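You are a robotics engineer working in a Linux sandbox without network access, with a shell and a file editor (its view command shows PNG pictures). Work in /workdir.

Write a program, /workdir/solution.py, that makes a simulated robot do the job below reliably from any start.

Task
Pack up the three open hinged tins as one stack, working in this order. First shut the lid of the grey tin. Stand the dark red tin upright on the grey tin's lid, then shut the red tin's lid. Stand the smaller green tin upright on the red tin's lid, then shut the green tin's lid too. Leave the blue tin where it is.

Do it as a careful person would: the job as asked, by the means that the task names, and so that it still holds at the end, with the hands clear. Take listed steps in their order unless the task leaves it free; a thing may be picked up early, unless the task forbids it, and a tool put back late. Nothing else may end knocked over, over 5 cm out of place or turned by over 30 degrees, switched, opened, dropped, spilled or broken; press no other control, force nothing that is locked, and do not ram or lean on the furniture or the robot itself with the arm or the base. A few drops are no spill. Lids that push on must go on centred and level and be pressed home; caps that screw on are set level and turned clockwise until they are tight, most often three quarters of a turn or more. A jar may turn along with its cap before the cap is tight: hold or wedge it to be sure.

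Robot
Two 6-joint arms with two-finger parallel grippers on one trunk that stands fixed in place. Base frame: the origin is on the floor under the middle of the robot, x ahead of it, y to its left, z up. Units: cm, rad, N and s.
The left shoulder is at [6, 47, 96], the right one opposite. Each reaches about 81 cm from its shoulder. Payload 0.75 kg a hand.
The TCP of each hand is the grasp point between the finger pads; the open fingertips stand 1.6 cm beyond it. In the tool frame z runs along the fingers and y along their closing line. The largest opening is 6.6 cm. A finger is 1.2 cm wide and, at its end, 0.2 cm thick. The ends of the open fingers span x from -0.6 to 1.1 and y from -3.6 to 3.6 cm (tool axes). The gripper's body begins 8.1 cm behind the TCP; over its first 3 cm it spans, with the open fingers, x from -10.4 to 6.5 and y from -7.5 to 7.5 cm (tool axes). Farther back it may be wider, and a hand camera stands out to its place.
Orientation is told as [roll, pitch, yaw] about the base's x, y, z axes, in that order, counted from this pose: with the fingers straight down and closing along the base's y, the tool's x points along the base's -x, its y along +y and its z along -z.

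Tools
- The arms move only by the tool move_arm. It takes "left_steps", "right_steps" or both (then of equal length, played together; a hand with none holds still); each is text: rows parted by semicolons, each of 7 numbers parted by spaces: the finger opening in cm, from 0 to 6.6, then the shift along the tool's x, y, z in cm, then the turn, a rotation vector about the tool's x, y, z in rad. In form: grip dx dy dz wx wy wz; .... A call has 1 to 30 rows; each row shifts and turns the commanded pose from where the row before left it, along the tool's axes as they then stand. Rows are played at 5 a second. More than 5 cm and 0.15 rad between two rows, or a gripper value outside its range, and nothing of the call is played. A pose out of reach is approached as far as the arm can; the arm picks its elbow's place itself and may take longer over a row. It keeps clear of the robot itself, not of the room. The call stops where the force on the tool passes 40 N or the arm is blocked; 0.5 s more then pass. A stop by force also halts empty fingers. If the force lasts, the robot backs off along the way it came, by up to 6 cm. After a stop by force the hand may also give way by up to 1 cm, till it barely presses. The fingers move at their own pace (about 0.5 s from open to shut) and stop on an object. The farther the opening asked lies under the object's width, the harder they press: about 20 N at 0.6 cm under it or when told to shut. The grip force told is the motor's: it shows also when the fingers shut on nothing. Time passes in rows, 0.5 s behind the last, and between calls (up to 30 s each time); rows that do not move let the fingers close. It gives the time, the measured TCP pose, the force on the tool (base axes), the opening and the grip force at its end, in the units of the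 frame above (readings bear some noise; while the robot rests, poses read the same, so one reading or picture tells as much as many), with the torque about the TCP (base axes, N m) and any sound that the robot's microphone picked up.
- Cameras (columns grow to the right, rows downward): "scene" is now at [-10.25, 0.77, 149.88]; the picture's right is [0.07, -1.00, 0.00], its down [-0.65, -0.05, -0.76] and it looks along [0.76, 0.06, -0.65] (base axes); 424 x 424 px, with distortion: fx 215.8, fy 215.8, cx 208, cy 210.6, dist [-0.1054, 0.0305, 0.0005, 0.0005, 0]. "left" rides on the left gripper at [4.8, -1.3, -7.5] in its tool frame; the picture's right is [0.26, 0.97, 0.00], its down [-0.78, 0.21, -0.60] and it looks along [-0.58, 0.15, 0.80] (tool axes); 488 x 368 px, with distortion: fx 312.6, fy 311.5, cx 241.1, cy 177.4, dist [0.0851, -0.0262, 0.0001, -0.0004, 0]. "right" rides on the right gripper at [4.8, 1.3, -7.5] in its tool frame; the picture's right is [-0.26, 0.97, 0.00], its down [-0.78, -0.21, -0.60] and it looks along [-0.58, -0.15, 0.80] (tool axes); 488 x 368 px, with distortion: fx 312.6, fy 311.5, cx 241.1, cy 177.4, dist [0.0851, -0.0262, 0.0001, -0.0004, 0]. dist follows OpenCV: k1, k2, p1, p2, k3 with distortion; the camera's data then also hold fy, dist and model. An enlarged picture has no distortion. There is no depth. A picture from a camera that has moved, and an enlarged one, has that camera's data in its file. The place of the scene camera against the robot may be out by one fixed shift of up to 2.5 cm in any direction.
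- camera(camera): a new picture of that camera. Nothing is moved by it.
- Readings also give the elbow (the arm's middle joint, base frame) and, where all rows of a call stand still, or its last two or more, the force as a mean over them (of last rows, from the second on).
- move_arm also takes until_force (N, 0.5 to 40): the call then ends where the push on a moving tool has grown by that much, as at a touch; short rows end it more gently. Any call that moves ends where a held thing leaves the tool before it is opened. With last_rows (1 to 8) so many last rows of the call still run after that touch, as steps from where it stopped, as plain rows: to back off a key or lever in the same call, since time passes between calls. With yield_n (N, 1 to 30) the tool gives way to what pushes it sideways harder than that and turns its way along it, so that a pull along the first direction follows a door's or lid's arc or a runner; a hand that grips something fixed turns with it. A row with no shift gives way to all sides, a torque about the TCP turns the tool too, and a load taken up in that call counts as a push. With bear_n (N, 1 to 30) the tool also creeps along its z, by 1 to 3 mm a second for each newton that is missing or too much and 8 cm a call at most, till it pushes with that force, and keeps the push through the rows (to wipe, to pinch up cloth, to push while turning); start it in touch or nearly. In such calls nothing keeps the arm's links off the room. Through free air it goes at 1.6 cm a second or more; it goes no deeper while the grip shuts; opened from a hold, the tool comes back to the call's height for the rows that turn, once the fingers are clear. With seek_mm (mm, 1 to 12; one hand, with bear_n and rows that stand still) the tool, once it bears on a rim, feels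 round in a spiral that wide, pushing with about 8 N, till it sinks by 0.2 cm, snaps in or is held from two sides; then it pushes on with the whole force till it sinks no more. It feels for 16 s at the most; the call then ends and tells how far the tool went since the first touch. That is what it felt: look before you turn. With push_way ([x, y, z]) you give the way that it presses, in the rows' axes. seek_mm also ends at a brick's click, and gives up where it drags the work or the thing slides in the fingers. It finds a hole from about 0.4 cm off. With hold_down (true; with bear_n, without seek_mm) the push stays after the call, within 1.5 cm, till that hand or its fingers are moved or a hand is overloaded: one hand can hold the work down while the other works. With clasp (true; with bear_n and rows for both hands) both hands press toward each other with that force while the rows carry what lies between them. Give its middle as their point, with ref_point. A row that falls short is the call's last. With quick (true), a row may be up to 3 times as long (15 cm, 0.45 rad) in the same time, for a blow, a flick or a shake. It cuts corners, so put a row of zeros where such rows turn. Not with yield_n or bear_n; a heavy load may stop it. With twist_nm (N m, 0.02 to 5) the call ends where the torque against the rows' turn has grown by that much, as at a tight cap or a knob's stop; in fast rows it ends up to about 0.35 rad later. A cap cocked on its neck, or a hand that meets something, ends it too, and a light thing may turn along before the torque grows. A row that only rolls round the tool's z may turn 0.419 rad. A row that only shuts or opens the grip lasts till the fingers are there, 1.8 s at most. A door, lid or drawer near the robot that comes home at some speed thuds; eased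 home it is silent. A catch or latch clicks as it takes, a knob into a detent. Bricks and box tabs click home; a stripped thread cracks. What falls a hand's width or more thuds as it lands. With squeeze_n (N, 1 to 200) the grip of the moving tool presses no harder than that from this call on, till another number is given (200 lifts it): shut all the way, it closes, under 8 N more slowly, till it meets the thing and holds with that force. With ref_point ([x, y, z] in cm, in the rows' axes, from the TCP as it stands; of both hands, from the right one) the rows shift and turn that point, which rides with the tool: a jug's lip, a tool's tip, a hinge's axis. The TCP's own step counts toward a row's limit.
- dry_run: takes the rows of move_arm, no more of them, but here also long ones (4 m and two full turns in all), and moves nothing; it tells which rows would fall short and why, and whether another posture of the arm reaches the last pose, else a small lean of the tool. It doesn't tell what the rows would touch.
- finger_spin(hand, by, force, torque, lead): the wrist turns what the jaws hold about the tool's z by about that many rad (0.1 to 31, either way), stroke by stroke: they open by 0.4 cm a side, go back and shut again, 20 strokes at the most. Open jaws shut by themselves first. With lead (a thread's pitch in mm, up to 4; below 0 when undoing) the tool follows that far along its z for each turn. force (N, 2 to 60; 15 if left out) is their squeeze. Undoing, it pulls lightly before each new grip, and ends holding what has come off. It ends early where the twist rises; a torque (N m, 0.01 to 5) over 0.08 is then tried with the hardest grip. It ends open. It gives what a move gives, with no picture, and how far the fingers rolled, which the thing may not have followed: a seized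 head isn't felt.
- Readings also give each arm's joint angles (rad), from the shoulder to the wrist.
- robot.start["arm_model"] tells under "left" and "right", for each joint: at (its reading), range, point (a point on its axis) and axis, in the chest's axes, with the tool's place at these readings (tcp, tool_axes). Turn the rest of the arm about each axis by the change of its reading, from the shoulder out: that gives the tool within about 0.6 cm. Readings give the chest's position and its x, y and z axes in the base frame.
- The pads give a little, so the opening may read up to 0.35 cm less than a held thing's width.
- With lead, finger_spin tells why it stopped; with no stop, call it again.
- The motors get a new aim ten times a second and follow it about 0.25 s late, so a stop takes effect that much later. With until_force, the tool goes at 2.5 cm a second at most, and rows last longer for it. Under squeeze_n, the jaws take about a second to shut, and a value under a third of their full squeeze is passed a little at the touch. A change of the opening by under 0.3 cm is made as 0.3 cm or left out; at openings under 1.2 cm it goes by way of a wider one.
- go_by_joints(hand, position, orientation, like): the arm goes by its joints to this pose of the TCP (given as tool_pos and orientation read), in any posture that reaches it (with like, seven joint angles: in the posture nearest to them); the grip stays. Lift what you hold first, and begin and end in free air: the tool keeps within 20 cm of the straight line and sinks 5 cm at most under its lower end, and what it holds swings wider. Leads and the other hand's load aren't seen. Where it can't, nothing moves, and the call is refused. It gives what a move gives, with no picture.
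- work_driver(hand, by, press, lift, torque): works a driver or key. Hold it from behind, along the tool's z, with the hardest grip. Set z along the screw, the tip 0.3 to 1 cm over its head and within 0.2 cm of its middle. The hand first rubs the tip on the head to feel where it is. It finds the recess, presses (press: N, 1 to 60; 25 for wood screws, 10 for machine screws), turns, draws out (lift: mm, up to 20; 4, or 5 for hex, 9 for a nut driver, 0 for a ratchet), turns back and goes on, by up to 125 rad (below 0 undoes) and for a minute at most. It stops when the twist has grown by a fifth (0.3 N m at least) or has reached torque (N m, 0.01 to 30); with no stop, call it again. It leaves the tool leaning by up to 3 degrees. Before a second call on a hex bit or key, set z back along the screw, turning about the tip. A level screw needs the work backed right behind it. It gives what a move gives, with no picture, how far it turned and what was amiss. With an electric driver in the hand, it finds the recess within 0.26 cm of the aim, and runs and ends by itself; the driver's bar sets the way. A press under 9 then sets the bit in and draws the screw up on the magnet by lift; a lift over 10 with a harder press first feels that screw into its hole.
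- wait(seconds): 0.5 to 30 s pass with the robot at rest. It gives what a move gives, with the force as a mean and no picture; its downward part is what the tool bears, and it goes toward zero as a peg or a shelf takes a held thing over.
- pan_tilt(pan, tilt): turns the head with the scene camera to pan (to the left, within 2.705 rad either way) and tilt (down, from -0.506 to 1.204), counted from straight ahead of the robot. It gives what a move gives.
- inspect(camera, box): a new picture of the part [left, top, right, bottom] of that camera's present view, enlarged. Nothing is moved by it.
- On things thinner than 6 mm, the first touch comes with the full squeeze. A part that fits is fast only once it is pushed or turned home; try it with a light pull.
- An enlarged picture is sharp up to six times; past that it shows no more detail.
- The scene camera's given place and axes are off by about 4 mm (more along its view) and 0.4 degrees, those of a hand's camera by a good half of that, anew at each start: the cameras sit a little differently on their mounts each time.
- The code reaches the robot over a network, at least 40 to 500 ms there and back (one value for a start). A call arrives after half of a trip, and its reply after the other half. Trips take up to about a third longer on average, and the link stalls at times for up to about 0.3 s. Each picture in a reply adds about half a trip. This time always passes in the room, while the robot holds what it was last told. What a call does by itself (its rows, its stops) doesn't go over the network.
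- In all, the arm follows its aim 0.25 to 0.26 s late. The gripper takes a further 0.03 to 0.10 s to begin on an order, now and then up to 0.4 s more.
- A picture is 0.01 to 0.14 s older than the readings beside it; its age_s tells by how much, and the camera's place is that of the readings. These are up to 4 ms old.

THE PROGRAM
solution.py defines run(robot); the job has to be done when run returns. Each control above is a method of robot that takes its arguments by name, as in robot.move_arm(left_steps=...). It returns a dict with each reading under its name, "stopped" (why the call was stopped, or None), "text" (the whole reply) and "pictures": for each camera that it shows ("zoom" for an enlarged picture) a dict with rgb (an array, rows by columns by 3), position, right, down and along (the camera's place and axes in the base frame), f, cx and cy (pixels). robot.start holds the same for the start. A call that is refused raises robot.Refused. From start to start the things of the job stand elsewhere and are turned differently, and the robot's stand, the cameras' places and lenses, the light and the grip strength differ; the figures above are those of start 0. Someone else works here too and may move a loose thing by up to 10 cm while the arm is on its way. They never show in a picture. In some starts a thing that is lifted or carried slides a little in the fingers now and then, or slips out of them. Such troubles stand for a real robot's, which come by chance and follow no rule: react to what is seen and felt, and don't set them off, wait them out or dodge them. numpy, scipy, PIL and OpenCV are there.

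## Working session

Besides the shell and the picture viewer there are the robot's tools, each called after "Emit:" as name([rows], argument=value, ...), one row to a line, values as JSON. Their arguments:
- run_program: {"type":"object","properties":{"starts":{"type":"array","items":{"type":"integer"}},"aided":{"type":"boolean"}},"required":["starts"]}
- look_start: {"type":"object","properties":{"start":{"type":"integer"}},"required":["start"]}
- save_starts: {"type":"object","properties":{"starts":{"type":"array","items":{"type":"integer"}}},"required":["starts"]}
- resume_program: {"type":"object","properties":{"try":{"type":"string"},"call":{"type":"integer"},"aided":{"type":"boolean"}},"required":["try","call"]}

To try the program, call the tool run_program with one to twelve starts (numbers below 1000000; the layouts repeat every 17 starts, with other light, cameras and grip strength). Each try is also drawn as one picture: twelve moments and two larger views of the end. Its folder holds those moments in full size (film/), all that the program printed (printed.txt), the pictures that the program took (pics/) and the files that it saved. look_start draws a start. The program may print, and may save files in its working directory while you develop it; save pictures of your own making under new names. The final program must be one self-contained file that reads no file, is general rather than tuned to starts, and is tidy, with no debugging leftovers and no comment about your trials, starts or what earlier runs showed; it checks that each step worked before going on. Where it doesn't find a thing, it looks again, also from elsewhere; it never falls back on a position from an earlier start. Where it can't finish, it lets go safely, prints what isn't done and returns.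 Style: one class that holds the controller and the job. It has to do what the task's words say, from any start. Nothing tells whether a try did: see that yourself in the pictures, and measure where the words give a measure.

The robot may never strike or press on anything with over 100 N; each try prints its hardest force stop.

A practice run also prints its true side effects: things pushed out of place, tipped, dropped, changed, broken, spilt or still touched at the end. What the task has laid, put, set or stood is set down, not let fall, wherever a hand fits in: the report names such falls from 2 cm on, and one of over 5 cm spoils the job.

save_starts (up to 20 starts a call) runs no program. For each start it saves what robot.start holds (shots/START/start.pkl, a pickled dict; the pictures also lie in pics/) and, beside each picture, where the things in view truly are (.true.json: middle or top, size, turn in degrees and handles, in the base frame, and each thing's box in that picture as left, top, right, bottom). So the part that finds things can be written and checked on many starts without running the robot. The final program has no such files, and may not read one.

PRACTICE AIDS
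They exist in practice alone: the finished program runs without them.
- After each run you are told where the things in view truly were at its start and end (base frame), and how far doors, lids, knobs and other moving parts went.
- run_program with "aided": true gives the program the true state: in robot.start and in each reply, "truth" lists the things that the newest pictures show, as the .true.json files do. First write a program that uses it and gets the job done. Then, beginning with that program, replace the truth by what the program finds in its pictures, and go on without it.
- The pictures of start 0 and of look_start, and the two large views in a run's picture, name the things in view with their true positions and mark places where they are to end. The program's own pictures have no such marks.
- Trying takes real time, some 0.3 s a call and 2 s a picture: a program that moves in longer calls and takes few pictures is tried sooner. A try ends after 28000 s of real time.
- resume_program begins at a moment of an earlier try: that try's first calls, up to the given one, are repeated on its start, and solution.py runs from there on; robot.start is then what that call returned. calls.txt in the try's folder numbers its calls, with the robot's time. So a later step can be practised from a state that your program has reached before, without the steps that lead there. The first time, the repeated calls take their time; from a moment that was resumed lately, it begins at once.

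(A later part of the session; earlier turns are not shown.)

```bash
cd /workdir; grep -v "   mv" runs/035_start122079/log.txt | cut -c1-170 | sed -n 1,220p
```

```text
   4.1  search#3  red [31.31 24.12 92.49] yaw 90.2 tilt 0.0 lid 108.1 ag 0.92  
   4.1  search#6  green [ 39.08 -14.71  92.65] yaw -13.7 tilt 0.0 lid 108.4 ag 1.00  
   4.1  search#9  grey [33.55  5.86 92.2 ] yaw 90.0 tilt 0.0 lid 107.9 ag 1.00  
   4.1  search#12  blue [55.17  5.8  93.73] yaw 89.9 tilt 0.0 lid -4.1 ag 0.65  
  16.4  locate#13 left True [-0.73  0.78  1.86] [-0.64 -2.8  -0.21]
  20.8  track#14 True green [ 39.15 -14.73  92.57] yaw -13.6 tilt 0.0 lid 108.4 ag 1.00  
  20.8  track#15 True red [31.24 24.06 92.57] yaw 90.0 tilt 0.0 lid 108.1 ag 0.95  
  20.8  track#16 True grey [33.26  5.8  92.57] yaw 90.2 tilt 0.0 lid 108.0 ag 1.00  
  20.8  track#17 True blue [55.79  5.82 92.57] yaw 89.7 tilt 0.0 lid 1.1 ag 0.68  
  27.3  locate#18 right True [-0.48  0.96  1.16] [-0.64 -2.49 -3.99]
  31.2  track#19 True green [ 39.14 -14.72  92.57] yaw -13.6 tilt 0.0 lid 108.3 ag 1.00  
  31.2  track#20 True red [31.24 24.06 92.57] yaw 90.1 tilt 0.0 lid 108.0 ag 0.95  
  31.2  track#21 True grey [33.27  5.8  92.56] yaw 90.1 tilt 0.0 lid 108.0 ag 1.00  
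  31.2  track#22 True blue [55.81  5.82 92.58] yaw 89.6 tilt 0.0 lid 1.0 ag 0.71  
  31.2 SHUT grey call 29
  38.6  moved?#23 False grey [33.27  5.8  92.56] yaw 90.1 tilt 0.0 lid 108.0 ag 1.00  
  41.1  moved?#24 False grey [33.27  5.8  92.56] yaw 90.1 tilt 0.0 lid 108.0 ag 1.00  
  43.5  tab#25 0.69 [ 0.17 -0.65 -0.35]
  45.7    jaws r 0.0 0.0 26.0
  65.5    ~ heard: thud
  77.1  track#26 True green [ 39.14 -14.72  92.57] yaw -13.6 tilt 0.0 lid 108.3 ag 1.00  
  77.1  track#27 True red [31.23 24.05 92.57] yaw 90.1 tilt 0.0 lid 108.0 ag 0.92  
  77.1  track#28 True grey [33.33  5.8  92.57] yaw 89.9 tilt 0.0 lid 0.8 ag 1.00  
  77.1  track#29 True blue [55.81  5.82 92.58] yaw 89.7 tilt 0.0 lid 1.0 ag 0.71  
  77.1 STACK red grey call 55
  77.1 MOVE red left [ 0.    6.87 11.93] z [-0.34 -0.29 -0.89] x [ 0.94 -0.11 -0.33] 6.0
  83.2  moved?#30 False red [31.23 24.05 92.57] yaw 90.1 tilt 0.0 lid 108.0 ag 0.93  
  86.3  locate#31 left True [-0.55  1.31  1.97] [ 0.55 -2.96 -1.16]
  89.8  moved?#32 False red [31.23 24.05 92.57] yaw 90.1 tilt 0.0 lid 108.0 ag 0.93  
  92.1  moved?#33 False red [31.23 24.05 92.57] yaw 90.1 tilt 0.0 lid 108.0 ag 0.91  
  96.2    jaws l 0.0 0.65 32.7
  98.0  held#34  red [31.24 23.85 95.38] yaw 89.6 tilt 0.1 lid 107.8 ag 0.90  w 0.65
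  98.0  moved?#35 False grey [33.33  5.8  92.57] yaw 89.9 tilt 0.0 lid 0.8 ag 1.00  w 0.65
 101.3  held#36  red [ 31.39  22.89 101.39] yaw 90.6 tilt 0.1 lid 107.7 ag 1.00  w 0.65
 101.3  moved?#37 False grey [33.33  5.8  92.57] yaw 89.9 tilt 0.0 lid 0.8 ag 1.00  w 0.65
 110.4  held#38  red [ 33.15   5.22 101.97] yaw 89.4 tilt 0.9 lid 107.5 ag 1.00  w 0.65
 110.4  moved?#39 False grey [33.33  5.8  92.57] yaw 89.9 tilt 0.0 lid 0.8 ag 1.00  w 0.65
 114.5  held#40  red [ 33.08   5.91 101.09] yaw 89.7 tilt 0.1 lid 107.4 ag 1.00  w 0.65
 114.5  touching [ 26.56   6.3  112.4 ] [5.3, -13.1, 2.4]
 119.2  touched [ 26.73   6.23 110.4 ] [7.6, -16.9, 10.1]
 119.2  held#41  red [33.43  5.62 99.06] yaw 89.2 tilt 1.0 lid 107.2 ag 1.00  w 0.65
 119.2  release 
 131.6  track#42 True green [ 39.15 -14.72  92.57] yaw -13.6 tilt 0.0 lid 108.3 ag 1.00  
 131.6  track#43 True red [33.57  5.77 98.84] yaw 89.7 tilt 0.0 lid 108.3 ag 1.00  
 131.6  track#44 True grey [33.33  5.78 92.57] yaw 89.8 tilt 0.0 lid 0.0 ag 1.00  
 131.6  track#45 True blue [55.8   5.82 92.58] yaw 89.6 tilt 0.0 lid 1.0 ag 0.61  
 131.6 SHUT red call 94
 137.8  moved?#46 False red [33.57  5.77 98.84] yaw 89.7 tilt 0.0 lid 108.3 ag 1.00  
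 140.5  moved?#47 False red [33.57  5.77 98.84] yaw 89.7 tilt 0.0 lid 108.3 ag 0.94  
 142.8  tab#48 0.69 [ 0.14  1.17 -0.43]
 144.9    jaws l 0.0 0.0 25.9
 163.9    ~ heard: thud
 174.0  track#49 True green [ 39.14 -14.73  92.57] yaw -13.7 tilt 0.0 lid 108.4 ag 1.00  
 174.0  track#50 True red [33.61  5.78 98.84] yaw 89.4 tilt 0.0 lid 0.9 ag 1.00  
 174.0  track#51 True grey [33.33  5.77 92.57] yaw 89.9 tilt 0.0 lid 0.0 ag 1.00  
 174.0  track#52 True blue [55.83  5.82 92.58] yaw 89.7 tilt 0.0 lid 0.9 ag 0.83  
 174.0 STACK green red call 120
 174.0 MOVE green right [ 1.   -3.85  5.  ] z [ 0.77  0.   -0.64] x [-0.64 -0.   -0.77] 4.4
 180.1  moved?#53 False green [ 39.14 -14.73  92.57] yaw -13.7 tilt 0.0 lid 108.4 ag 1.00  
 182.4  locate#54 right True [-0.66  1.36  1.72] [ 2.25 -3.03 -0.64]
 185.9  moved?#55 False green [ 39.14 -14.73  92.57] yaw -13.7 tilt 0.0 lid 108.4 ag 1.00  
 188.3  moved?#56 False green [ 39.14 -14.73  92.57] yaw -13.7 tilt 0.0 lid 108.4 ag 1.00  
 192.6    jaws r 0.0 0.22 33.2
 194.4  held#57  green [ 39.22 -14.66  95.  ] yaw -13.9 tilt 1.4 lid 108.2 ag 1.00  w 0.22
 194.4  moved?#58 False red [33.61  5.78 98.84] yaw 89.4 tilt 0.0 lid 0.9 ag 1.00  w 0.22
 202.3  held#59  green [ 37.51  -8.71 107.32] yaw 16.3 tilt 2.2 lid 107.3 ag 0.76  w 0.22
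 202.3  moved?#60 False red [33.61  5.78 98.84] yaw 89.4 tilt 0.0 lid 0.9 ag 1.00  w 0.22
 202.3  held#61  green [ 37.49  -8.7  107.4 ] yaw 16.2 tilt 2.1 lid 107.2 ag 0.74  w 0.22
 210.9  held#62  green [ 39.71 -14.78  96.15] yaw -13.1 tilt 5.2 lid 108.3 ag 1.00  w 0.22
 213.1  held#63  green [ 39.01 -14.96  94.71] yaw -14.3 tilt 0.4 lid 108.1 ag 1.00  w 0.22
 213.1  touching [ 39.31 -19.   100.28] [-9.3, -10.2, -2.3]
 217.8  touched [ 39.5  -18.7   99.01] [0.3, 2.5, 5.0]
 217.8  held#64  green [ 39.28 -14.59  93.45] yaw -14.1 tilt 0.7 lid 108.3 ag 1.00  w 0.22
 217.8  release 
 224.1 !! move_tin RuntimeError('there is no way to carry the green tin')
 224.1 !! stack RuntimeError('there is no way to carry the green tin')
 228.9  track#65 True green [ 39.8  -14.61  92.57] yaw -15.7 tilt 0.0 lid 108.0 ag 1.00  
 228.9  track#66 True red [33.6   5.78 98.84] yaw 89.4 tilt 0.0 lid 0.9 ag 1.00  
 228.9  track#67 True grey [33.33  5.77 92.57] yaw 89.8 tilt 0.0 lid 0.0 ag 1.00  
 228.9  track#68 True blue [55.83  5.83 92.58] yaw 89.8 tilt 0.0 lid 0.9 ag 0.83  
 228.9 STACK green red call 159
 228.9 MOVE green right [ 1.   -3.85  5.  ] z [ 0.77  0.   -0.64] x [-0.64 -0.   -0.77] 4.4
 234.9  moved?#69 False green [ 39.8  -14.61  92.57] yaw -15.7 tilt 0.0 lid 108.0 ag 1.00  
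 237.3  locate#70 right True [-0.66  1.39  1.77] [ 2.23 -3.03 -0.64]
 240.8  moved?#71 False green [ 39.8  -14.61  92.57] yaw -15.7 tilt 0.0 lid 108.0 ag 1.00  
 243.1  moved?#72 False green [ 39.8  -14.61  92.57] yaw -15.7 tilt 0.0 lid 108.0 ag 1.00  
 248.2    jaws r 0.0 0.22 32.8
 249.8  held#73  green [ 39.83 -14.37  95.12] yaw -15.7 tilt 1.2 lid 108.0 ag 1.00  w 0.22
 249.8  moved?#74 False red [33.6   5.78 98.84] yaw 89.4 tilt 0.0 lid 0.9 ag 1.00  w 0.22
 257.8  held#75  green [ 38.1   -8.03 106.19] yaw 13.5 tilt 6.3 lid 108.6 ag 0.66  w 0.22
 257.8  moved?#76 False red [33.6   5.78 98.84] yaw 89.4 tilt 0.0 lid 0.9 ag 1.00  w 0.22
 257.8  held#77  green [ 38.1   -8.03 106.19] yaw 13.5 tilt 6.3 lid 108.6 ag 0.66  w 0.22
 267.1  held#78  green [ 39.86 -14.93  95.46] yaw -12.4 tilt 2.7 lid 97.7 ag 0.53  w 0.22
 270.9  held#79  green [ 40.25 -14.83  93.67] yaw -17.3 tilt 8.5 lid 90.7 ag 0.97  w 0.25
 275.2  held#80  green [ 39.85 -14.82  94.49] yaw -16.4 tilt 1.6 lid 90.3 ag 1.00  w 0.22
 275.2  touching [ 40.49 -18.69 101.5 ] [-0.5, -0.1, -10.4]
 280.0  touched [ 40.59 -18.61 100.6 ] [1.9, 4.7, 3.7]
 280.0  held#81  green [ 40.17 -14.58  93.58] yaw -16.4 tilt 0.2 lid 90.2 ag 0.97  w 0.22
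 280.0  touching [ 40.59 -18.61 100.6 ] [1.9, 4.7, 3.7]
 284.7  touched [ 40.61 -18.59  99.8 ] [-0.9, -0.6, 5.6]
 284.7  held#82  green [ 40.15 -14.54  92.8 ] yaw -16.3 tilt 0.1 lid 89.9 ag 1.00  w 0.22
 284.7  release 
 291.1 !! move_tin RuntimeError('there is no way to carry the green tin')
 291.1 !! stack RuntimeError('there is no way to carry the green tin')
 295.8  track#83 True green [ 40.28 -14.56  92.57] yaw -16.0 tilt 0.0 lid 90.6 ag 1.00  
 295.8  track#84 True red [33.59  5.83 98.84] yaw 89.3 tilt 0.0 lid 0.9 ag 1.00  
 295.8  track#85 True grey [33.33  5.78 92.57] yaw 89.9 tilt 0.0 lid 0.0 ag 1.00  
 295.8  track#86 True blue [55.83  5.83 92.58] yaw 89.8 tilt 0.0 lid 0.9 ag 0.83  
 295.8 STACK green red call 205
 295.8 MOVE green right [ 0.    4.37 12.35] z [ 0.77 -0.01 -0.64] x [-0.64 -0.01 -0.77] 6.0
 302.9  moved?#87 False green [ 40.28 -14.56  92.57] yaw -16.0 tilt 0.0 lid 90.6 ag 1.00  
 305.2  locate#88 right True [-0.65  1.31  1.74] [ 2.11 -3.48 -1.5 ]
 308.3  moved?#89 False green [ 40.28 -14.56  92.57] yaw -16.0 tilt 0.0 lid 90.6 ag 1.00  
 310.6  moved?#90 False green [ 40.28 -14.56  92.57] yaw -16.0 tilt 0.0 lid 90.6 ag 1.00  
 314.7    jaws r 0.0 0.65 33.2
 316.7  held#91  green [ 40.64 -12.32  94.55] yaw -16.1 tilt 17.2 lid 107.6 ag 1.00  w 0.65
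 316.7  moved?#92 False red [33.59  5.83 98.84] yaw 89.3 tilt 0.0 lid 0.9 ag 1.00  w 0.65
 327.1  held#93  green [ 37.65  -5.29 106.65] yaw 23.3 tilt 13.0 lid 107.7 ag 1.00  w 0.65
 327.1  moved?#94 False red [33.59  5.83 98.84] yaw 89.3 tilt 0.0 lid 0.9 ag 1.00  w 0.65
 340.0  held#95  green [ 32.46   5.75 107.5 ] yaw 89.8 tilt 2.9 lid 108.1 ag 0.97  w 0.65
 340.0  moved?#96 False red [33.59  5.83 98.84] yaw 89.3 tilt 0.0 lid 0.9 ag 0.97  w 0.65
 343.9  held#97  green [ 33.61   5.9  107.3 ] yaw 89.7 tilt 1.0 lid 108.2 ag 1.00  w 0.65
 343.9  touching [ 27.93   6.09 119.73] [11.3, 18.8, 8.3]
 348.6  touched [ 27.78   5.94 118.15] [9.0, 17.1, 9.6]
 348.6  held#98  green [ 33.58   5.96 105.81] yaw 90.0 tilt 2.3 lid 107.9 ag 0.92  w 0.65
 348.6  release 
 361.5  track#99 True green [ 33.99   5.88 105.12] yaw 89.4 tilt 0.0 lid 107.3 ag 0.90  
 361.5  track#100 True red [33.59  5.79 98.85] yaw 89.4 tilt 0.0 lid 0.0 ag 0.96  
 361.5  track#101 True grey [33.32  5.8  92.58] yaw 89.8 tilt 0.0 lid 0.0 ag 1.00  
 361.5  track#102 True blue [55.44  5.8  92.58] yaw 89.7 tilt 0.0 lid 3.0 ag 0.75  
 361.5 SHUT green call 250
 367.9  moved?#103 False green [ 33.99   5.88 105.12] yaw 89.4 tilt 0.0 lid 107.3 ag 1.00  
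 370.8  moved?#104 False green [ 33.99   5.88 105.12] yaw 89.4 tilt 0.0 lid 107.3 ag 0.56  
 373.2  tab#105 0.76 [ 0.3   1.11 -0.63]
 375.6    jaws l 0.0 0.0 25.8
 404.8  track#106 False green [ 33.99   5.88 105.12] yaw 89.4 tilt 0.0 lid 18.0 ag 0.68  
 418.5 !! search RuntimeError('the green tin cannot be found')
 418.5  track#124 False green [ 33.99   5.88 105.12] yaw 89.4 tilt 0.0 lid 18.0 ag 0.68  
 434.7 !! search RuntimeError('the green tin cannot be found')
 434.7  track#142 False green [ 33.99   5.88 105.12] yaw 89.4 tilt 0.0 lid 18.0 ag 0.66  
 450.9 !! search RuntimeError('the green tin cannot be found')
 450.9  track#160 False green [ 33.99   5.88 105.12] yaw 89.4 tilt 0.0 lid 18.0 ag 0.66  
 466.9 !! search RuntimeError('the green tin cannot be found')
 466.9  track#178 True green [ 34.06   5.85 105.12] yaw 89.3 tilt 0.0 lid 108.8 ag 0.76  
 466.9  track#179 True red [33.6   5.79 98.85] yaw 89.4 tilt 0.0 lid 0.0 ag 1.00  
 466.9  track#180 True grey [33.33  5.76 92.58] yaw 89.6 tilt 0.0 lid 0.0 ag 1.00  
 466.9  track#181 False blue [55.44  5.8  92.58] yaw 89.7 tilt 0.0 lid 3.0 ag 0.44  
 466.9 SHUT green call 360
 475.7  moved?#182 False green [ 34.06   5.85 105.12] yaw 89.3 tilt 0.0 lid 108.8 ag 0.76  
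 478.8  moved?#183 True green [ 34.06   5.85 105.12] yaw 89.3 tilt 0.0 lid 108.8 ag 0.50  
 478.8 !! shut_lid RuntimeError('the green tin has moved')
 484.1  track#184 True green [ 34.04   5.85 105.12] yaw 89.3 tilt 0.0 lid 108.7 ag 0.76  
 484.1  track#185 True red [33.6   5.8  98.85] yaw 89.4 tilt 0.0 lid 0.0 ag 1.00  
 484.1  track#186 True grey [33.33  5.75 92.58] yaw 89.7 tilt 0.0 lid 0.0 ag 1.00  
 484.1  track#187 False blue [55.44  5.8  92.58] yaw 89.7 tilt 0.0 lid 3.0 ag 0.44  
 484.1 SHUT green call 369
 490.8  moved?#188 False green [ 34.04   5.85 105.12] yaw 89.3 tilt 0.0 lid 108.7 ag 0.76  
 493.7  moved?#189 False green [ 34.04   5.85 105.12] yaw 89.3 tilt 0.0 lid 108.7 ag 0.44  
 496.0  tab#190 0.14 [ 0.04 -2.93 -1.24]
 498.3    jaws l 0.0 0.0 26.1
 520.1    ~ heard: thud
 527.5  track#191 True green [ 34.04   5.94 105.12] yaw 89.0 tilt 0.0 lid 1.3 ag 1.00  
 527.5  track#192 True red [33.6   5.79 98.86] yaw 89.4 tilt 0.0 lid 0.0 ag 1.00  
 527.5  track#193 True grey [33.35  5.79 92.58] yaw 90.3 tilt 0.0 lid 0.0 ag 1.00  
 527.5  track#194 True blue [55.47  5.78 92.58] yaw 90.0 tilt 0.0 lid 2.8 ag 0.71  
```

```bash
cd /workdir; for d in runs/035_*; do echo $d; grep "SHUT\|track.*lid [1-9][0-9]\.\|touched" $d/log.txt | grep -v blue | cut -c1-120; done
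```

```text
runs/035_start122079
  31.2 SHUT grey call 29
 119.2  touched [ 26.73   6.23 110.4 ] [7.6, -16.9, 10.1]
 131.6 SHUT red call 94
 217.8  touched [ 39.5  -18.7   99.01] [0.3, 2.5, 5.0]
 280.0  touched [ 40.59 -18.61 100.6 ] [1.9, 4.7, 3.7]
 284.7  touched [ 40.61 -18.59  99.8 ] [-0.9, -0.6, 5.6]
 295.8  track#83 True green [ 40.28 -14.56  92.57] yaw -16.0 tilt 0.0 lid 90.6 ag 1.00  
 348.6  touched [ 27.78   5.94 118.15] [9.0, 17.1, 9.6]
 361.5 SHUT green call 250
 404.8  track#106 False green [ 33.99   5.88 105.12] yaw 89.4 tilt 0.0 lid 18.0 ag 0.68  
 418.5  track#124 False green [ 33.99   5.88 105.12] yaw 89.4 tilt 0.0 lid 18.0 ag 0.68  
 434.7  track#142 False green [ 33.99   5.88 105.12] yaw 89.4 tilt 0.0 lid 18.0 ag 0.66  
 450.9  track#160 False green [ 33.99   5.88 105.12] yaw 89.4 tilt 0.0 lid 18.0 ag 0.66  
 466.9 SHUT green call 360
 484.1 SHUT green call 369
runs/035_start700030
  24.6 SHUT grey call 28
 102.4  touched [ 40.68   6.19 109.57] [10.6, -9.4, 13.9]
 113.8 SHUT red call 92
 188.3  touched [ 40.73 -20.9  103.59] [1.3, 3.3, 9.3]
 243.7  touched [ 42.02   6.02 116.33] [7.0, 6.7, 7.7]
 255.5 SHUT green call 195
 294.4  track#85 True green [ 48.75   6.14 103.97] yaw 89.5 tilt 0.0 lid 14.0 ag 1.00  
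 294.4 SHUT green call 221
 328.6  touched [ 47.98   6.43 113.24] [3.8, -6.6, 12.5]
runs/035_start88810
  21.8 SHUT grey call 28
  98.1  touched [ 27.51   3.31 109.27] [6.4, -17.4, 10.6]
 109.2 SHUT red call 93
 189.6  touched [ 38.45   4.03 109.92] [17.7, 18.0, 8.3]
 200.9 SHUT green call 167
```

View /workdir/runs/035_start122079/film.png

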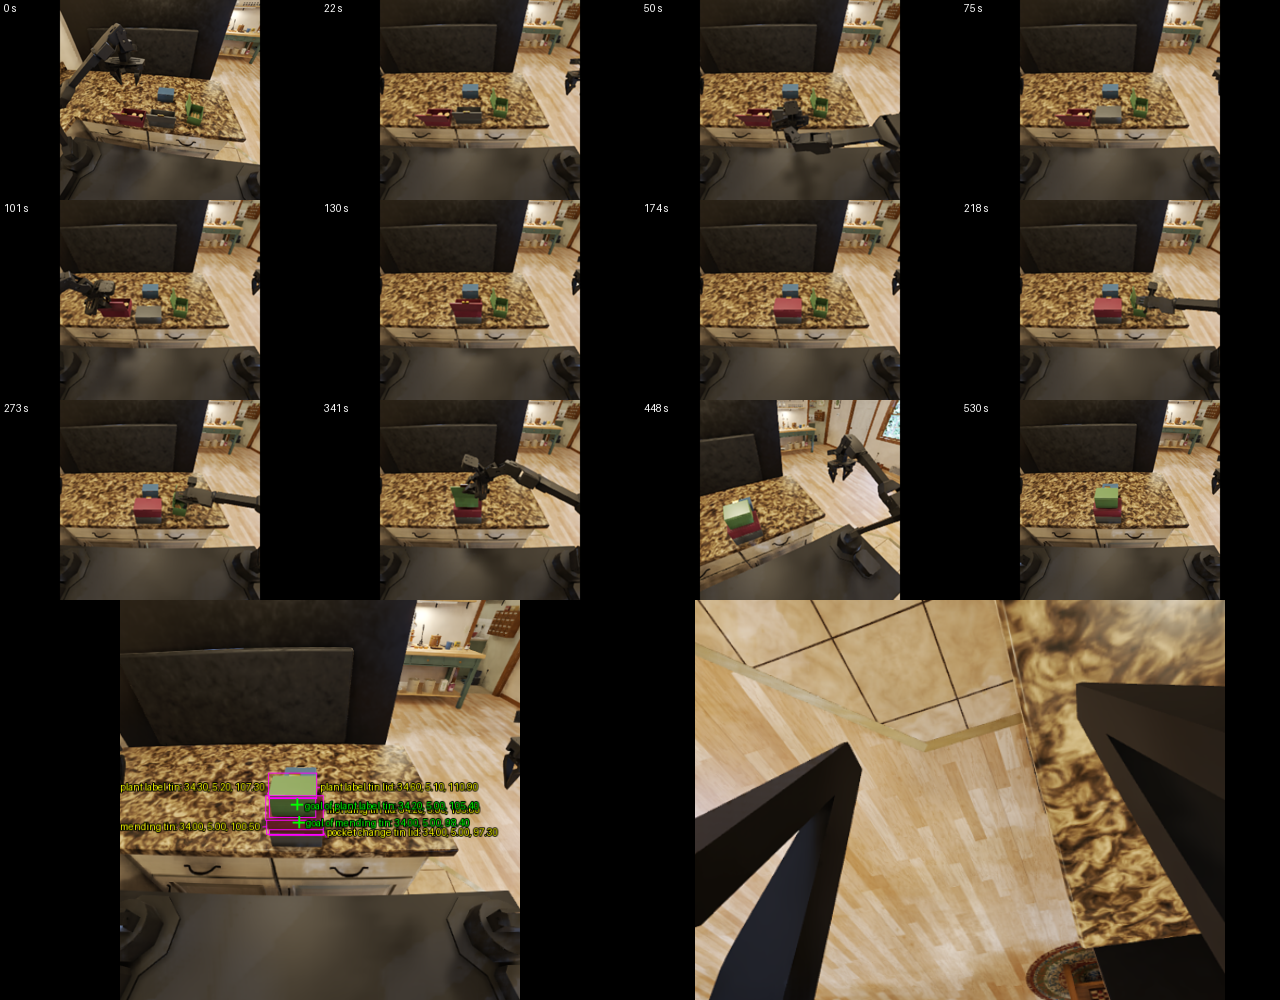

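```bash
cd /workdir; awk '$1>=174 && $1<=296' runs/035_start122079/log.txt | cut -c1-150; cat dev/show.py; cat dev/fake3.py | head -80
```

```text
 174.0  track#49 True green [ 39.14 -14.73  92.57] yaw -13.7 tilt 0.0 lid 108.4 ag 1.00  
 174.0  track#50 True red [33.61  5.78 98.84] yaw 89.4 tilt 0.0 lid 0.9 ag 1.00  
 174.0  track#51 True grey [33.33  5.77 92.57] yaw 89.9 tilt 0.0 lid 0.0 ag 1.00  
 174.0  track#52 True blue [55.83  5.82 92.58] yaw 89.7 tilt 0.0 lid 0.9 ag 0.83  
 174.0 STACK green red call 120
 174.0 MOVE green right [ 1.   -3.85  5.  ] z [ 0.77  0.   -0.64] x [-0.64 -0.   -0.77] 4.4
 180.1    mv r [ 37.24 -29.02 106.32] err [ 0.08 -0.07 -0.3 ] 1.5 F 6 str 0.00
 180.1  moved?#53 False green [ 39.14 -14.73  92.57] yaw -13.7 tilt 0.0 lid 108.4 ag 1.00  
 182.4    mv r [ 33.99 -17.44 102.07] err [ 0.17 -0.21 -0.23] 0.6 F 7 str 0.00
 182.4  locate#54 right True [-0.66  1.36  1.72] [ 2.25 -3.03 -0.64]
 185.9    mv r [ 33.99 -17.44 102.07] err [-0.07  0.44  0.22] 0.9 F 13 str 0.00
 185.9  moved?#55 False green [ 39.14 -14.73  92.57] yaw -13.7 tilt 0.0 lid 108.4 ag 1.00  
 188.3    mv r [ 36.6  -18.07  99.82] err [-0.19 -0.22 -0.09] 0.7 F 7 str 0.00
 188.3  moved?#56 False green [ 39.14 -14.73  92.57] yaw -13.7 tilt 0.0 lid 108.4 ag 1.00  
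 191.0    mv r [ 39.2  -18.71  97.57] err [0.02 0.07 0.1 ] 0.4 F 10 str 0.00
 192.6    jaws r 0.0 0.22 33.2
 194.4    mv r [ 39.28 -18.65 100.49] err [ 0.08 -0.02 -0.38] 0.3 F 11 str 0.00
 194.4  held#57  green [ 39.22 -14.66  95.  ] yaw -13.9 tilt 1.4 lid 108.2 ag 1.00  w 0.22
 194.4  moved?#58 False red [33.61  5.78 98.84] yaw 89.4 tilt 0.0 lid 0.9 ag 1.00  w 0.22
 196.7    mv r [ 39.41 -18.04 100.47] err [-0.06 -0.17 -0.  ] 0.3 F 17 str 0.00
 198.1    mv r [ 39.55 -16.08 100.46] err [-0.18  0.02 -0.08] 0.1 F 17 str 0.00
 200.3    mv r [ 39.67 -14.02 107.42] err [0.04 0.12 0.1 ] 0.6 F 11 str 0.00
 202.3    mv r [ 39.74 -11.86 112.54] err [ 0.03 -0.12  0.05] 0.3 F 8 str 0.00
 202.3  held#59  green [ 37.51  -8.71 107.32] yaw 16.3 tilt 2.2 lid 107.3 ag 0.76  w 0.22
 202.3  moved?#60 False red [33.61  5.78 98.84] yaw 89.4 tilt 0.0 lid 0.9 ag 1.00  w 0.22
 202.3  held#61  green [ 37.49  -8.7  107.4 ] yaw 16.2 tilt 2.1 lid 107.2 ag 0.74  w 0.22
 206.0    mv r [ 39.78 -12.7  107.55] err [ 0.08  0.04 -0.04] 0.5 F 6 str 0.00
 207.8    mv r [ 39.77 -14.83 101.97] err [0.2  0.09 0.08] 0.5 F 4 str 0.00
 209.4    mv r [ 39.71 -16.87 101.98] err [-0.02  0.17  0.12] 0.3 F 13 str 0.00
 210.9    mv r [ 39.63 -18.82 101.96] err [-0.13  0.11 -0.08] 0.3 F 13 str 0.00
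 210.9  held#62  green [ 39.71 -14.78  96.15] yaw -13.1 tilt 5.2 lid 108.3 ag 1.00  w 0.22
 213.1    mv r [ 39.39 -18.78 100.22] err [-0.08 -0.22  0.07] 0.8 F 14 str 0.00
 213.1  held#63  green [ 39.01 -14.96  94.71] yaw -14.3 tilt 0.4 lid 108.1 ag 1.00  w 0.22
 213.1  touching [ 39.31 -19.   100.28] [-9.3, -10.2, -2.3]
 217.8  touched [ 39.5  -18.7   99.01] [0.3, 2.5, 5.0]
 217.8  held#64  green [ 39.28 -14.59  93.45] yaw -14.1 tilt 0.7 lid 108.3 ag 1.00  w 0.22
 217.8  release 
 222.5    mv r [ 39.5  -18.7  102.47] err [0.12 0.16 0.3 ] 0.7 F 10 str 0.00
 224.1    mv r [ 36.5  -18.09 105.77] err [ 0.12 -0.06 -0.02] 0.5 F 10 str 0.00
 224.1 !! move_tin RuntimeError('there is no way to carry the green tin')
 224.1 !! stack RuntimeError('there is no way to carry the green tin')
 227.3    mv r [ 27.43 -45.84 119.43] err [ 0.23 -0.23  0.17] 0.6 F 8 str 0.76
 228.9  track#65 True green [ 39.8  -14.61  92.57] yaw -15.7 tilt 0.0 lid 108.0 ag 1.00  
 228.9  track#66 True red [33.6   5.78 98.84] yaw 89.4 tilt 0.0 lid 0.9 ag 1.00  
 228.9  track#67 True grey [33.33  5.77 92.57] yaw 89.8 tilt 0.0 lid 0.0 ag 1.00  
 228.9  track#68 True blue [55.83  5.83 92.58] yaw 89.8 tilt 0.0 lid 0.9 ag 0.83  
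 228.9 STACK green red call 159
 228.9 MOVE green right [ 1.   -3.85  5.  ] z [ 0.77  0.   -0.64] x [-0.64 -0.   -0.77] 4.4
 234.9    mv r [ 37.66 -28.53 106.48] err [-0.41 -0.27 -0.37] 1.3 F 7 str 0.00
 234.9  moved?#69 False green [ 39.8  -14.61  92.57] yaw -15.7 tilt 0.0 lid 108.0 ag 1.00  
 237.3    mv r [ 34.56 -17.13 102.07] err [ 0.29  0.   -0.07] 0.5 F 7 str 0.00
 237.3  locate#70 right True [-0.66  1.39  1.77] [ 2.23 -3.03 -0.64]
 240.8    mv r [ 34.56 -17.13 102.07] err [-0.05  0.41  0.02] 0.9 F 11 str 0.00
 240.8  moved?#71 False green [ 39.8  -14.61  92.57] yaw -15.7 tilt 0.0 lid 108.0 ag 1.00  
 243.1    mv r [ 37.14 -17.86  99.82] err [-0.16 -0.19  0.13] 0.7 F 7 str 0.00
 243.1  moved?#72 False green [ 39.8  -14.61  92.57] yaw -15.7 tilt 0.0 lid 108.0 ag 1.00  
 245.4    mv r [ 39.72 -18.58  97.57] err [-0.06 -0.1  -0.28] 0.5 F 5 str 0.00
 246.6    mv r [ 39.72 -18.58  97.57] err [0.17 0.18 0.02] 0.5 F 7 str 0.00
 248.2    jaws r 0.0 0.22 32.8
 249.8    mv r [ 39.94 -18.38 100.53] err [ 0.   -0.06 -0.3 ] 0.3 F 11 str 0.00
 249.8  held#73  green [ 39.83 -14.37  95.12] yaw -15.7 tilt 1.2 lid 108.0 ag 1.00  w 0.22
 249.8  moved?#74 False red [33.6   5.78 98.84] yaw 89.4 tilt 0.0 lid 0.9 ag 1.00  w 0.22
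 252.2    mv r [ 39.97 -17.83 100.48] err [-0.07 -0.23 -0.11] 0.8 F 16 str 0.00
 253.7    mv r [ 40.08 -15.89 100.47] err [-0.11  0.05 -0.  ] 0.4 F 14 str 0.00
 255.9    mv r [ 40.15 -13.85 107.39] err [-0.03  0.18  0.17] 0.6 F 10 str 0.00
 257.8    mv r [ 40.18 -11.71 112.62] err [ 0.03 -0.02 -0.02] 0.4 F 7 str 0.00
 257.8  held#75  green [ 38.1   -8.03 106.19] yaw 13.5 tilt 6.3 lid 108.6 ag 0.66  w 0.22
 257.8  moved?#76 False red [33.6   5.78 98.84] yaw 89.4 tilt 0.0 lid 0.9 ag 1.00  w 0.22
 257.8  held#77  green [ 38.1   -8.03 106.19] yaw 13.5 tilt 6.3 lid 108.6 ag 0.66  w 0.22
 260.7    mv r [ 40.27 -12.5  113.24] err [-0.1   0.05  0.01] 0.6 F 10 str 0.00
 263.1    mv r [ 40.37 -14.79 106.26] err [-0.01 -0.12  0.12] 0.6 F 6 str 0.00
 265.1    mv r [ 40.44 -17.02 101.71] err [0.26 0.35 0.27] 0.8 F 7 str 0.00
 267.1    mv r [ 40.46 -19.17 101.92] err [-0.12  0.01 -0.21] 0.2 F 12 str 0.00
 267.1  held#78  green [ 39.86 -14.93  95.46] yaw -12.4 tilt 2.7 lid 97.7 ag 0.53  w 0.22
 269.1    mv r [ 39.82 -18.68 100.95] err [ 0.39 -0.52  0.59] 0.8 F 14 str 0.00
 270.9    mv r [ 39.82 -18.68 100.95] err [-0.05 -0.1  -0.14] 0.5 F 7 str 0.00
 270.9  held#79  green [ 40.25 -14.83  93.67] yaw -17.3 tilt 8.5 lid 90.7 ag 0.97  w 0.25
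 273.4    mv r [ 40.45 -18.79 101.57] err [-0.36  0.49 -0.52] 0.6 F 16 str 0.00
 275.2    mv r [ 40.45 -18.79 101.57] err [ 0.04  0.09 -0.07] 0.6 F 10 str 0.00
 275.2  held#80  green [ 39.85 -14.82  94.49] yaw -16.4 tilt 1.6 lid 90.3 ag 1.00  w 0.22
 275.2  touching [ 40.49 -18.69 101.5 ] [-0.5, -0.1, -10.4]
 280.0  touched [ 40.59 -18.61 100.6 ] [1.9, 4.7, 3.7]
 280.0  held#81  green [ 40.17 -14.58  93.58] yaw -16.4 tilt 0.2 lid 90.2 ag 0.97  w 0.22
 280.0  touching [ 40.59 -18.61 100.6 ] [1.9, 4.7, 3.7]
 284.7  touched [ 40.61 -18.59  99.8 ] [-0.9, -0.6, 5.6]
 284.7  held#82  green [ 40.15 -14.54  92.8 ] yaw -16.3 tilt 0.1 lid 89.9 ag 1.00  w 0.22
 284.7  release 
 289.3    mv r [ 40.61 -18.63 103.31] err [0.15 0.1  0.06] 1.1 F 9 str 0.00
 291.1    mv r [ 37.89 -18.04 106.85] err [ 0.07 -0.1   0.13] 0.4 F 9 str 0.00
 291.1 !! move_tin RuntimeError('there is no way to carry the green tin')
 291.1 !! stack RuntimeError('there is no way to carry the green tin')
 294.2    mv r [ 27.34 -45.64 119.71] err [ 0.21 -0.36 -0.11] 0.9 F 8 str 0.72
 295.8  track#83 True green [ 40.28 -14.56  92.57] yaw -16.0 tilt 0.0 lid 90.6 ag 1.00  
 295.8  track#84 True red [33.59  5.83 98.84] yaw 89.3 tilt 0.0 lid 0.9 ag 1.00  
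 295.8  track#85 True grey [33.33  5.78 92.57] yaw 89.9 tilt 0.0 lid 0.0 ag 1.00  
 295.8  track#86 True blue [55.83  5.83 92.58] yaw 89.8 tilt 0.0 lid 0.9 ag 0.83  
 295.8 STACK green red call 205
 295.8 MOVE green right [ 0.    4.37 12.35] z [ 0.77 -0.01 -0.64] x [-0.64 -0.01 -0.77] 6.0
"""show.py RUN idx... : draws the logged pictures with fit (green) and hidden mask (blue tint)"""
import sys,pickle; sys.path.insert(0,'/workdir'); sys.path.insert(0,'/workdir/dev')
from lib import *
def load(run): return pickle.load(open(f'/workdir/runs/{run}/rec.pkl','rb'))
def pic(r):
    p=dict(r['pic']); p['rgb']=cv2.imdecode(r['png'],1); p['hidden']=np.float32(cv2.imdecode(r['hid'],0))
    p['smooth']=cv2.GaussianBlur(p['rgb'].astype(np.float32),(0,0),0.7); p['votes']=TinStacker.colour_votes(p['rgb'])[0]; return p
def wire(im,p,tin,col):
    for b in parts_of(tin)[:2]:
        px=project(p,corners_of(b))[0]
        for i in range(8):
            for j in range(i):
                if np.abs(CORNERS[i]-CORNERS[j]).sum()==2: cv2.line(im,tuple(np.int32(px[i]*16).tolist()),tuple(np.int32(px[j]*16).tolist()),col,1,cv2.LINE_AA,4)
def render(r,label='',hid=True):
    p=pic(r); im=p['rgb'].copy()
    if hid:
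        cs=cv2.findContours(np.uint8(p['hidden']),cv2.RETR_LIST,cv2.CHAIN_APPROX_NONE)[0]; cv2.drawContours(im,cs,-1,(60,120,255),1)
    if 'fit' in r: wire(im,p,Tin(*r['fit']),(0,255,0))
    cv2.putText(im,label,(4,18),0,0.6,(255,255,0),2); return im
def sheet(ims,out,cols=3,w=440):
    ims=[cv2.resize(i,(w,int(w*i.shape[0]/i.shape[1])),interpolation=cv2.INTER_AREA) for i in ims]
    h=max(i.shape[0] for i in ims); rows=-(-len(ims)//cols); S=np.zeros((rows*h,min(cols,len(ims))*w,3),np.uint8)
    for k,i in enumerate(ims): S[k//cols*h:k//cols*h+i.shape[0],k%cols*w:k%cols*w+w]=i
    cv2.imwrite('/workdir/pics/'+out,S[...,::-1])
if __name__=='__main__':
    ims=[]
    for a in sys.argv[1:]:
        if 'start' in a: rec=load(a); run=a
        else: r=rec[int(a)]; ims.append(render(r,f"{run[4:]} #{a} {r.get('tag','')}"))
    sheet(ims,'s.png')
from fake import *
import lib
def attach(c,W):
    ideal=TinStacker.__new__(TinStacker); ideal.links=c.links; ideal.shift={h:np.zeros(3) for h in HANDS}; ideal.twist={h:np.eye(3) for h in HANDS}
    cmd={h:c.reading(h) for h in HANDS}; rel=lambda j:j-np.array([0,0,j[1],0,0,0]); q={h:rel(ideal.joints_for(h,cmd[h])) for h in HANDS}
    c.mx=[0,0]; c.errs=[]
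    def move_arm(**k):
        h='left' if 'left_steps' in k else 'right'
        for row in np.array([r.split() for r in k[h+'_steps'].split(';')],float):
            c.mx=[max(c.mx[0],np.linalg.norm(row[1:4])),max(c.mx[1],np.linalg.norm(row[4:]))]
            cmd[h]=chain(cmd[h],Pose(row[1:4],turn(row[4:]))); j=rel(ideal.joints_for(h,cmd[h])); q[h]=np.clip(q[h],j-W/2,j+W/2)
        p=ideal.arm_at(h,q[h]+np.array([0,0,q[h][1],0,0,0]))[2]
        return {h+'_tool_pos':p.pos,h+'_orientation':Rotation.from_matrix(p.rot@DOWN).as_euler('xyz'),'stopped':None,h+'_gripper_width':0.6}
    c.robot.move_arm=move_arm
    f=c.follow
    def follow(h,poses,pace):
        f(h,poses,pace); c.errs.append((pace,np.linalg.norm(c.hand_pose(h).pos-poses[-1].pos)))
    c.follow=follow
    c.has_moved=c.locate_by_tab=c.locate_hand=c.touch_down=lambda *a:False
    def wh():
        n,g=c.held; c.tins[n]=c.tins[n]._replace(**chain(c.hand_pose(g.hand),inverse(g.hold))._asdict()); return c.tins[n]
    c.watch_held=wh; c.sight_worktop=lambda *a:None
def one(a):
    s,w,play=a
    c=make(s); attach(c,np.array([3,w,17,5,7,5])*1e-3); msg=''
    for _ in range(9):
        try:
            for h in HANDS: c.park(h)
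            st=c.steps_left()
            if not st: break
            st[0][1](*st[0][2])
        except RuntimeError as e: msg+=' !'+str(e)
    e=np.array([x for p,x in c.errs if p<3]); f=np.array([x for p,x in c.errs if p>3])
    return f'{s} w{w} play{play[0]} rows {c.mx[0]:.2f} {c.mx[1]:.3f} n {len(e)} slow mean {e.mean():.2f} max {e.max():.2f} fast {f.max():.2f}'+msg[:100]
from multiprocessing import Pool
print(*Pool(2).map(one,[(s,44,(.019,.008)) for s in range(17)]+[(14,28,(.019,.008)),(14,56,(.019,.008))],1),sep='\n')
```

```bash
cd /workdir; python3 dev/show.py 035_start122079 59 75 78 79 106 178; grep -l "no way to carry" runs/*/printed.txt
```

```text
runs/008_start1/printed.txt
runs/035_start122079/printed.txt
```

View /workdir/pics/s.png

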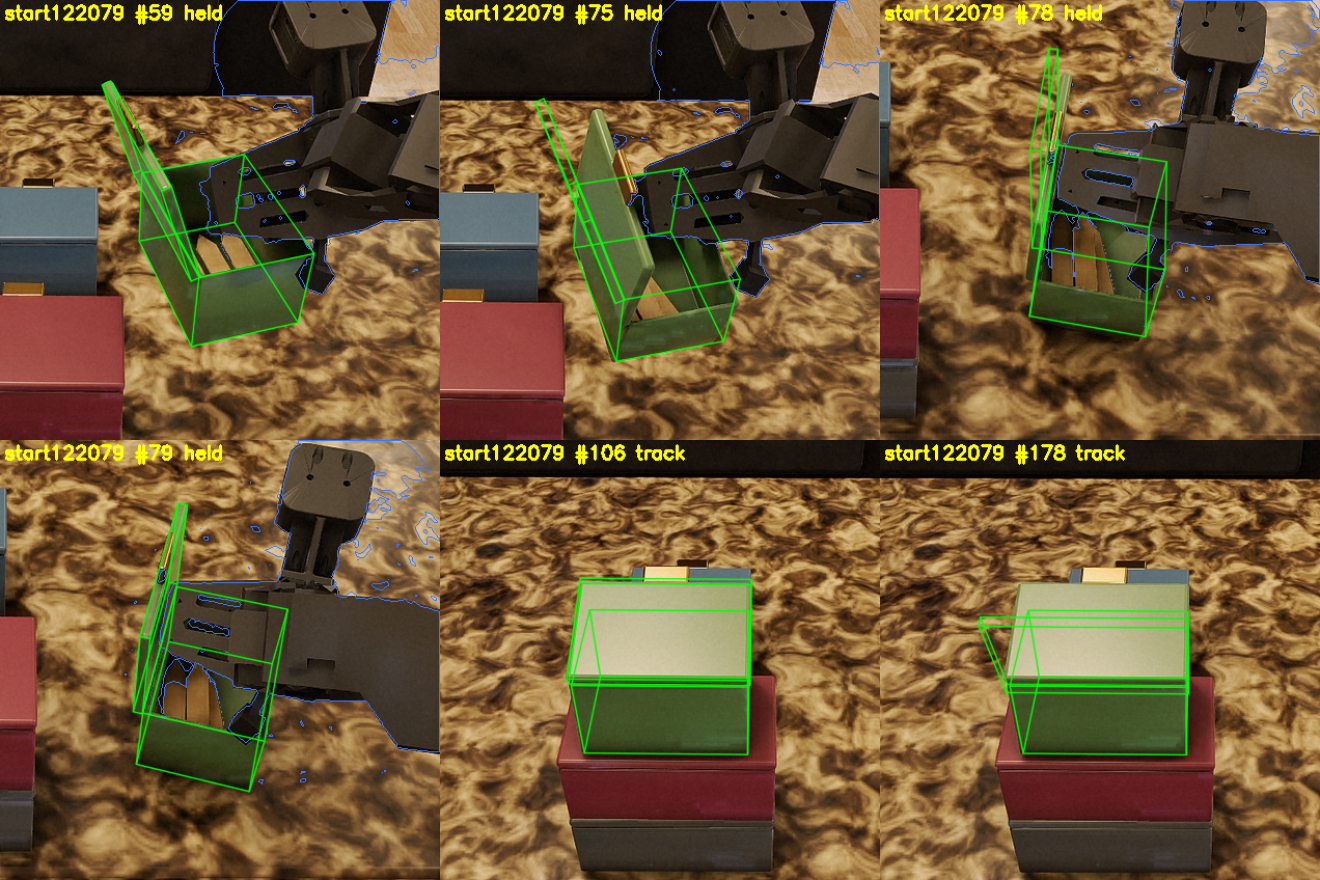

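```bash
cd /workdir; cat dev/fake.py; grep "MOVE green" -A12 runs/034_start122079/log.txt | grep -v " mv " | cut -c1-150 | head -12; grep -h "MOVE green" runs/035_start88810/log.txt runs/034_start88810/log.txt; grep -h "str 1\.[1-9]" runs/03[1-5]*/log.txt | wc -l
```

```text
import pickle,json,time,sys
from lib import *
np.set_printoptions(precision=2,suppress=True,linewidth=200)
NAMES={'red':'mending tin','grey':'pocket change tin','green':'plant label tin'}
class R:
    Refused=KeyError
def make(s):
    r=R(); r.start=pickle.load(open(f'/workdir/shots/{s}/start.pkl','rb')); c=TinStacker(r); c.worktop=91.4; c.head=dict(position=np.array([-10,0,150.]))
    for h,sg in (('left',1),('right',-1)): c.state[h+'_tool_pos']=[28,47*sg,118]
    d={t['name']:t for t in json.load(open(f'/workdir/shots/{s}/pics/000_scene.true.json'))['things']}
    for n,m in NAMES.items():
        L=d[m+' lid']; ax=-unit(np.array(L['axis'])); Rr=np.column_stack([ax,np.cross(Z,ax),Z])
        c.tins[n]=Tin(n,np.array(L['pivot'])-Rr@(0,SIZES[n][1]/2,SIZES[n][2]+.1),Rr,LID_OPEN)
    c.tins['blue']=Tin('blue',c.tins['grey'].pos+(22,0,0),c.tins['grey'].rot,0.)
    for t in c.tins.values(): c.note_worktop(corners_of(parts_of(t)[0]))
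    fx=min(corners_of(parts_of(t)[0])[:,0].min() for t in c.tins.values()); c.note_worktop(np.array([[fx,-28],[fx,35],[85,35],[85,-28.]]))
    return c
def simulate(c):
    out=[]
    def mv(name,grip,fg):
        goal=fg(); out.append(f"[{name} {grip.hand[0]} {'lid' if grip.opening==6 else 'wall'} x{grip.hold.pos[0]:.0f} tilt{np.degrees(np.arccos(-grip.hold.rot[2,2])):.0f} cam{'dn' if grip.hold.rot[2,0]<0 else 'up'} s{c.strain(grip.hand,chain(c.tins[name],grip.hold)):.1f}/{c.strain(grip.hand,chain(goal,grip.hold)):.1f} ->({goal.pos[0]:.0f},{goal.pos[1]:.0f},{np.degrees(yaw_of(goal.rot)):.0f})]")
        assert c.route(grip.hand,backed_off(chain(c.tins[name],grip.hold),STANDOFF))
        c.tins[name]=goal
    def sh(name):
        p=c.best_push(c.tins[name])
        if p is None: raise RuntimeError('no push '+name)
        assert c.route(p[1],p[2])
        out.append(f"{p[1][0]}{np.degrees(np.arccos(-p[2].rot[2,2])):.0f}h{np.degrees(np.arctan2(p[2].rot[1,2],p[2].rot[0,2])):.0f}/{p[0]:.1f}"); c.tins[name]=c.tins[name]._replace(lid=0.)
    c.move_tin=mv; c.shut_lid=sh; c.has_moved=c.sight_worktop=c.park=lambda *a:False
    try:
        for _ in range(9):
            st=c.steps_left()
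            if not st: break
            st[0][1](*st[0][2])
    except RuntimeError as e: out.append('FAIL '+str(e))
    return out
def one(s):
    t0=time.time(); return ' '.join([str(s),*simulate(make(s)),'%.0fs'%(time.time()-t0)])
if __name__=='__main__':
    from multiprocessing import Pool
    print(*Pool(2).map(one,range(17),1),sep='\n')
 174.5 MOVE green right [ 1.   -3.85  5.  ] z [ 0.77  0.   -0.64] x [-0.64 -0.   -0.77] 4.4
 180.5  moved?#54 False green [ 39.14 -14.73  92.57] yaw -13.7 tilt 0.0 lid 108.4 ag 1.00  
 183.2  locate#55 right True [-0.61  1.34  1.75] [ 2.26 -3.04 -0.67]
 186.7  moved?#56 False green [ 39.14 -14.73  92.57] yaw -13.7 tilt 0.0 lid 108.4 ag 1.00  
 189.1  moved?#57 False green [ 39.14 -14.73  92.57] yaw -13.7 tilt 0.0 lid 108.4 ag 1.00  
 194.2    jaws r 0.0 0.22 33.0
 146.4 MOVE green right [ 1.   -3.85  5.  ] z [ 0.77  0.   -0.64] x [-0.64 -0.   -0.77] 4.4
 144.9 MOVE green right [ 1.   -3.85  5.  ] z [ 0.77  0.   -0.64] x [-0.64 -0.   -0.77] 4.4
8
```

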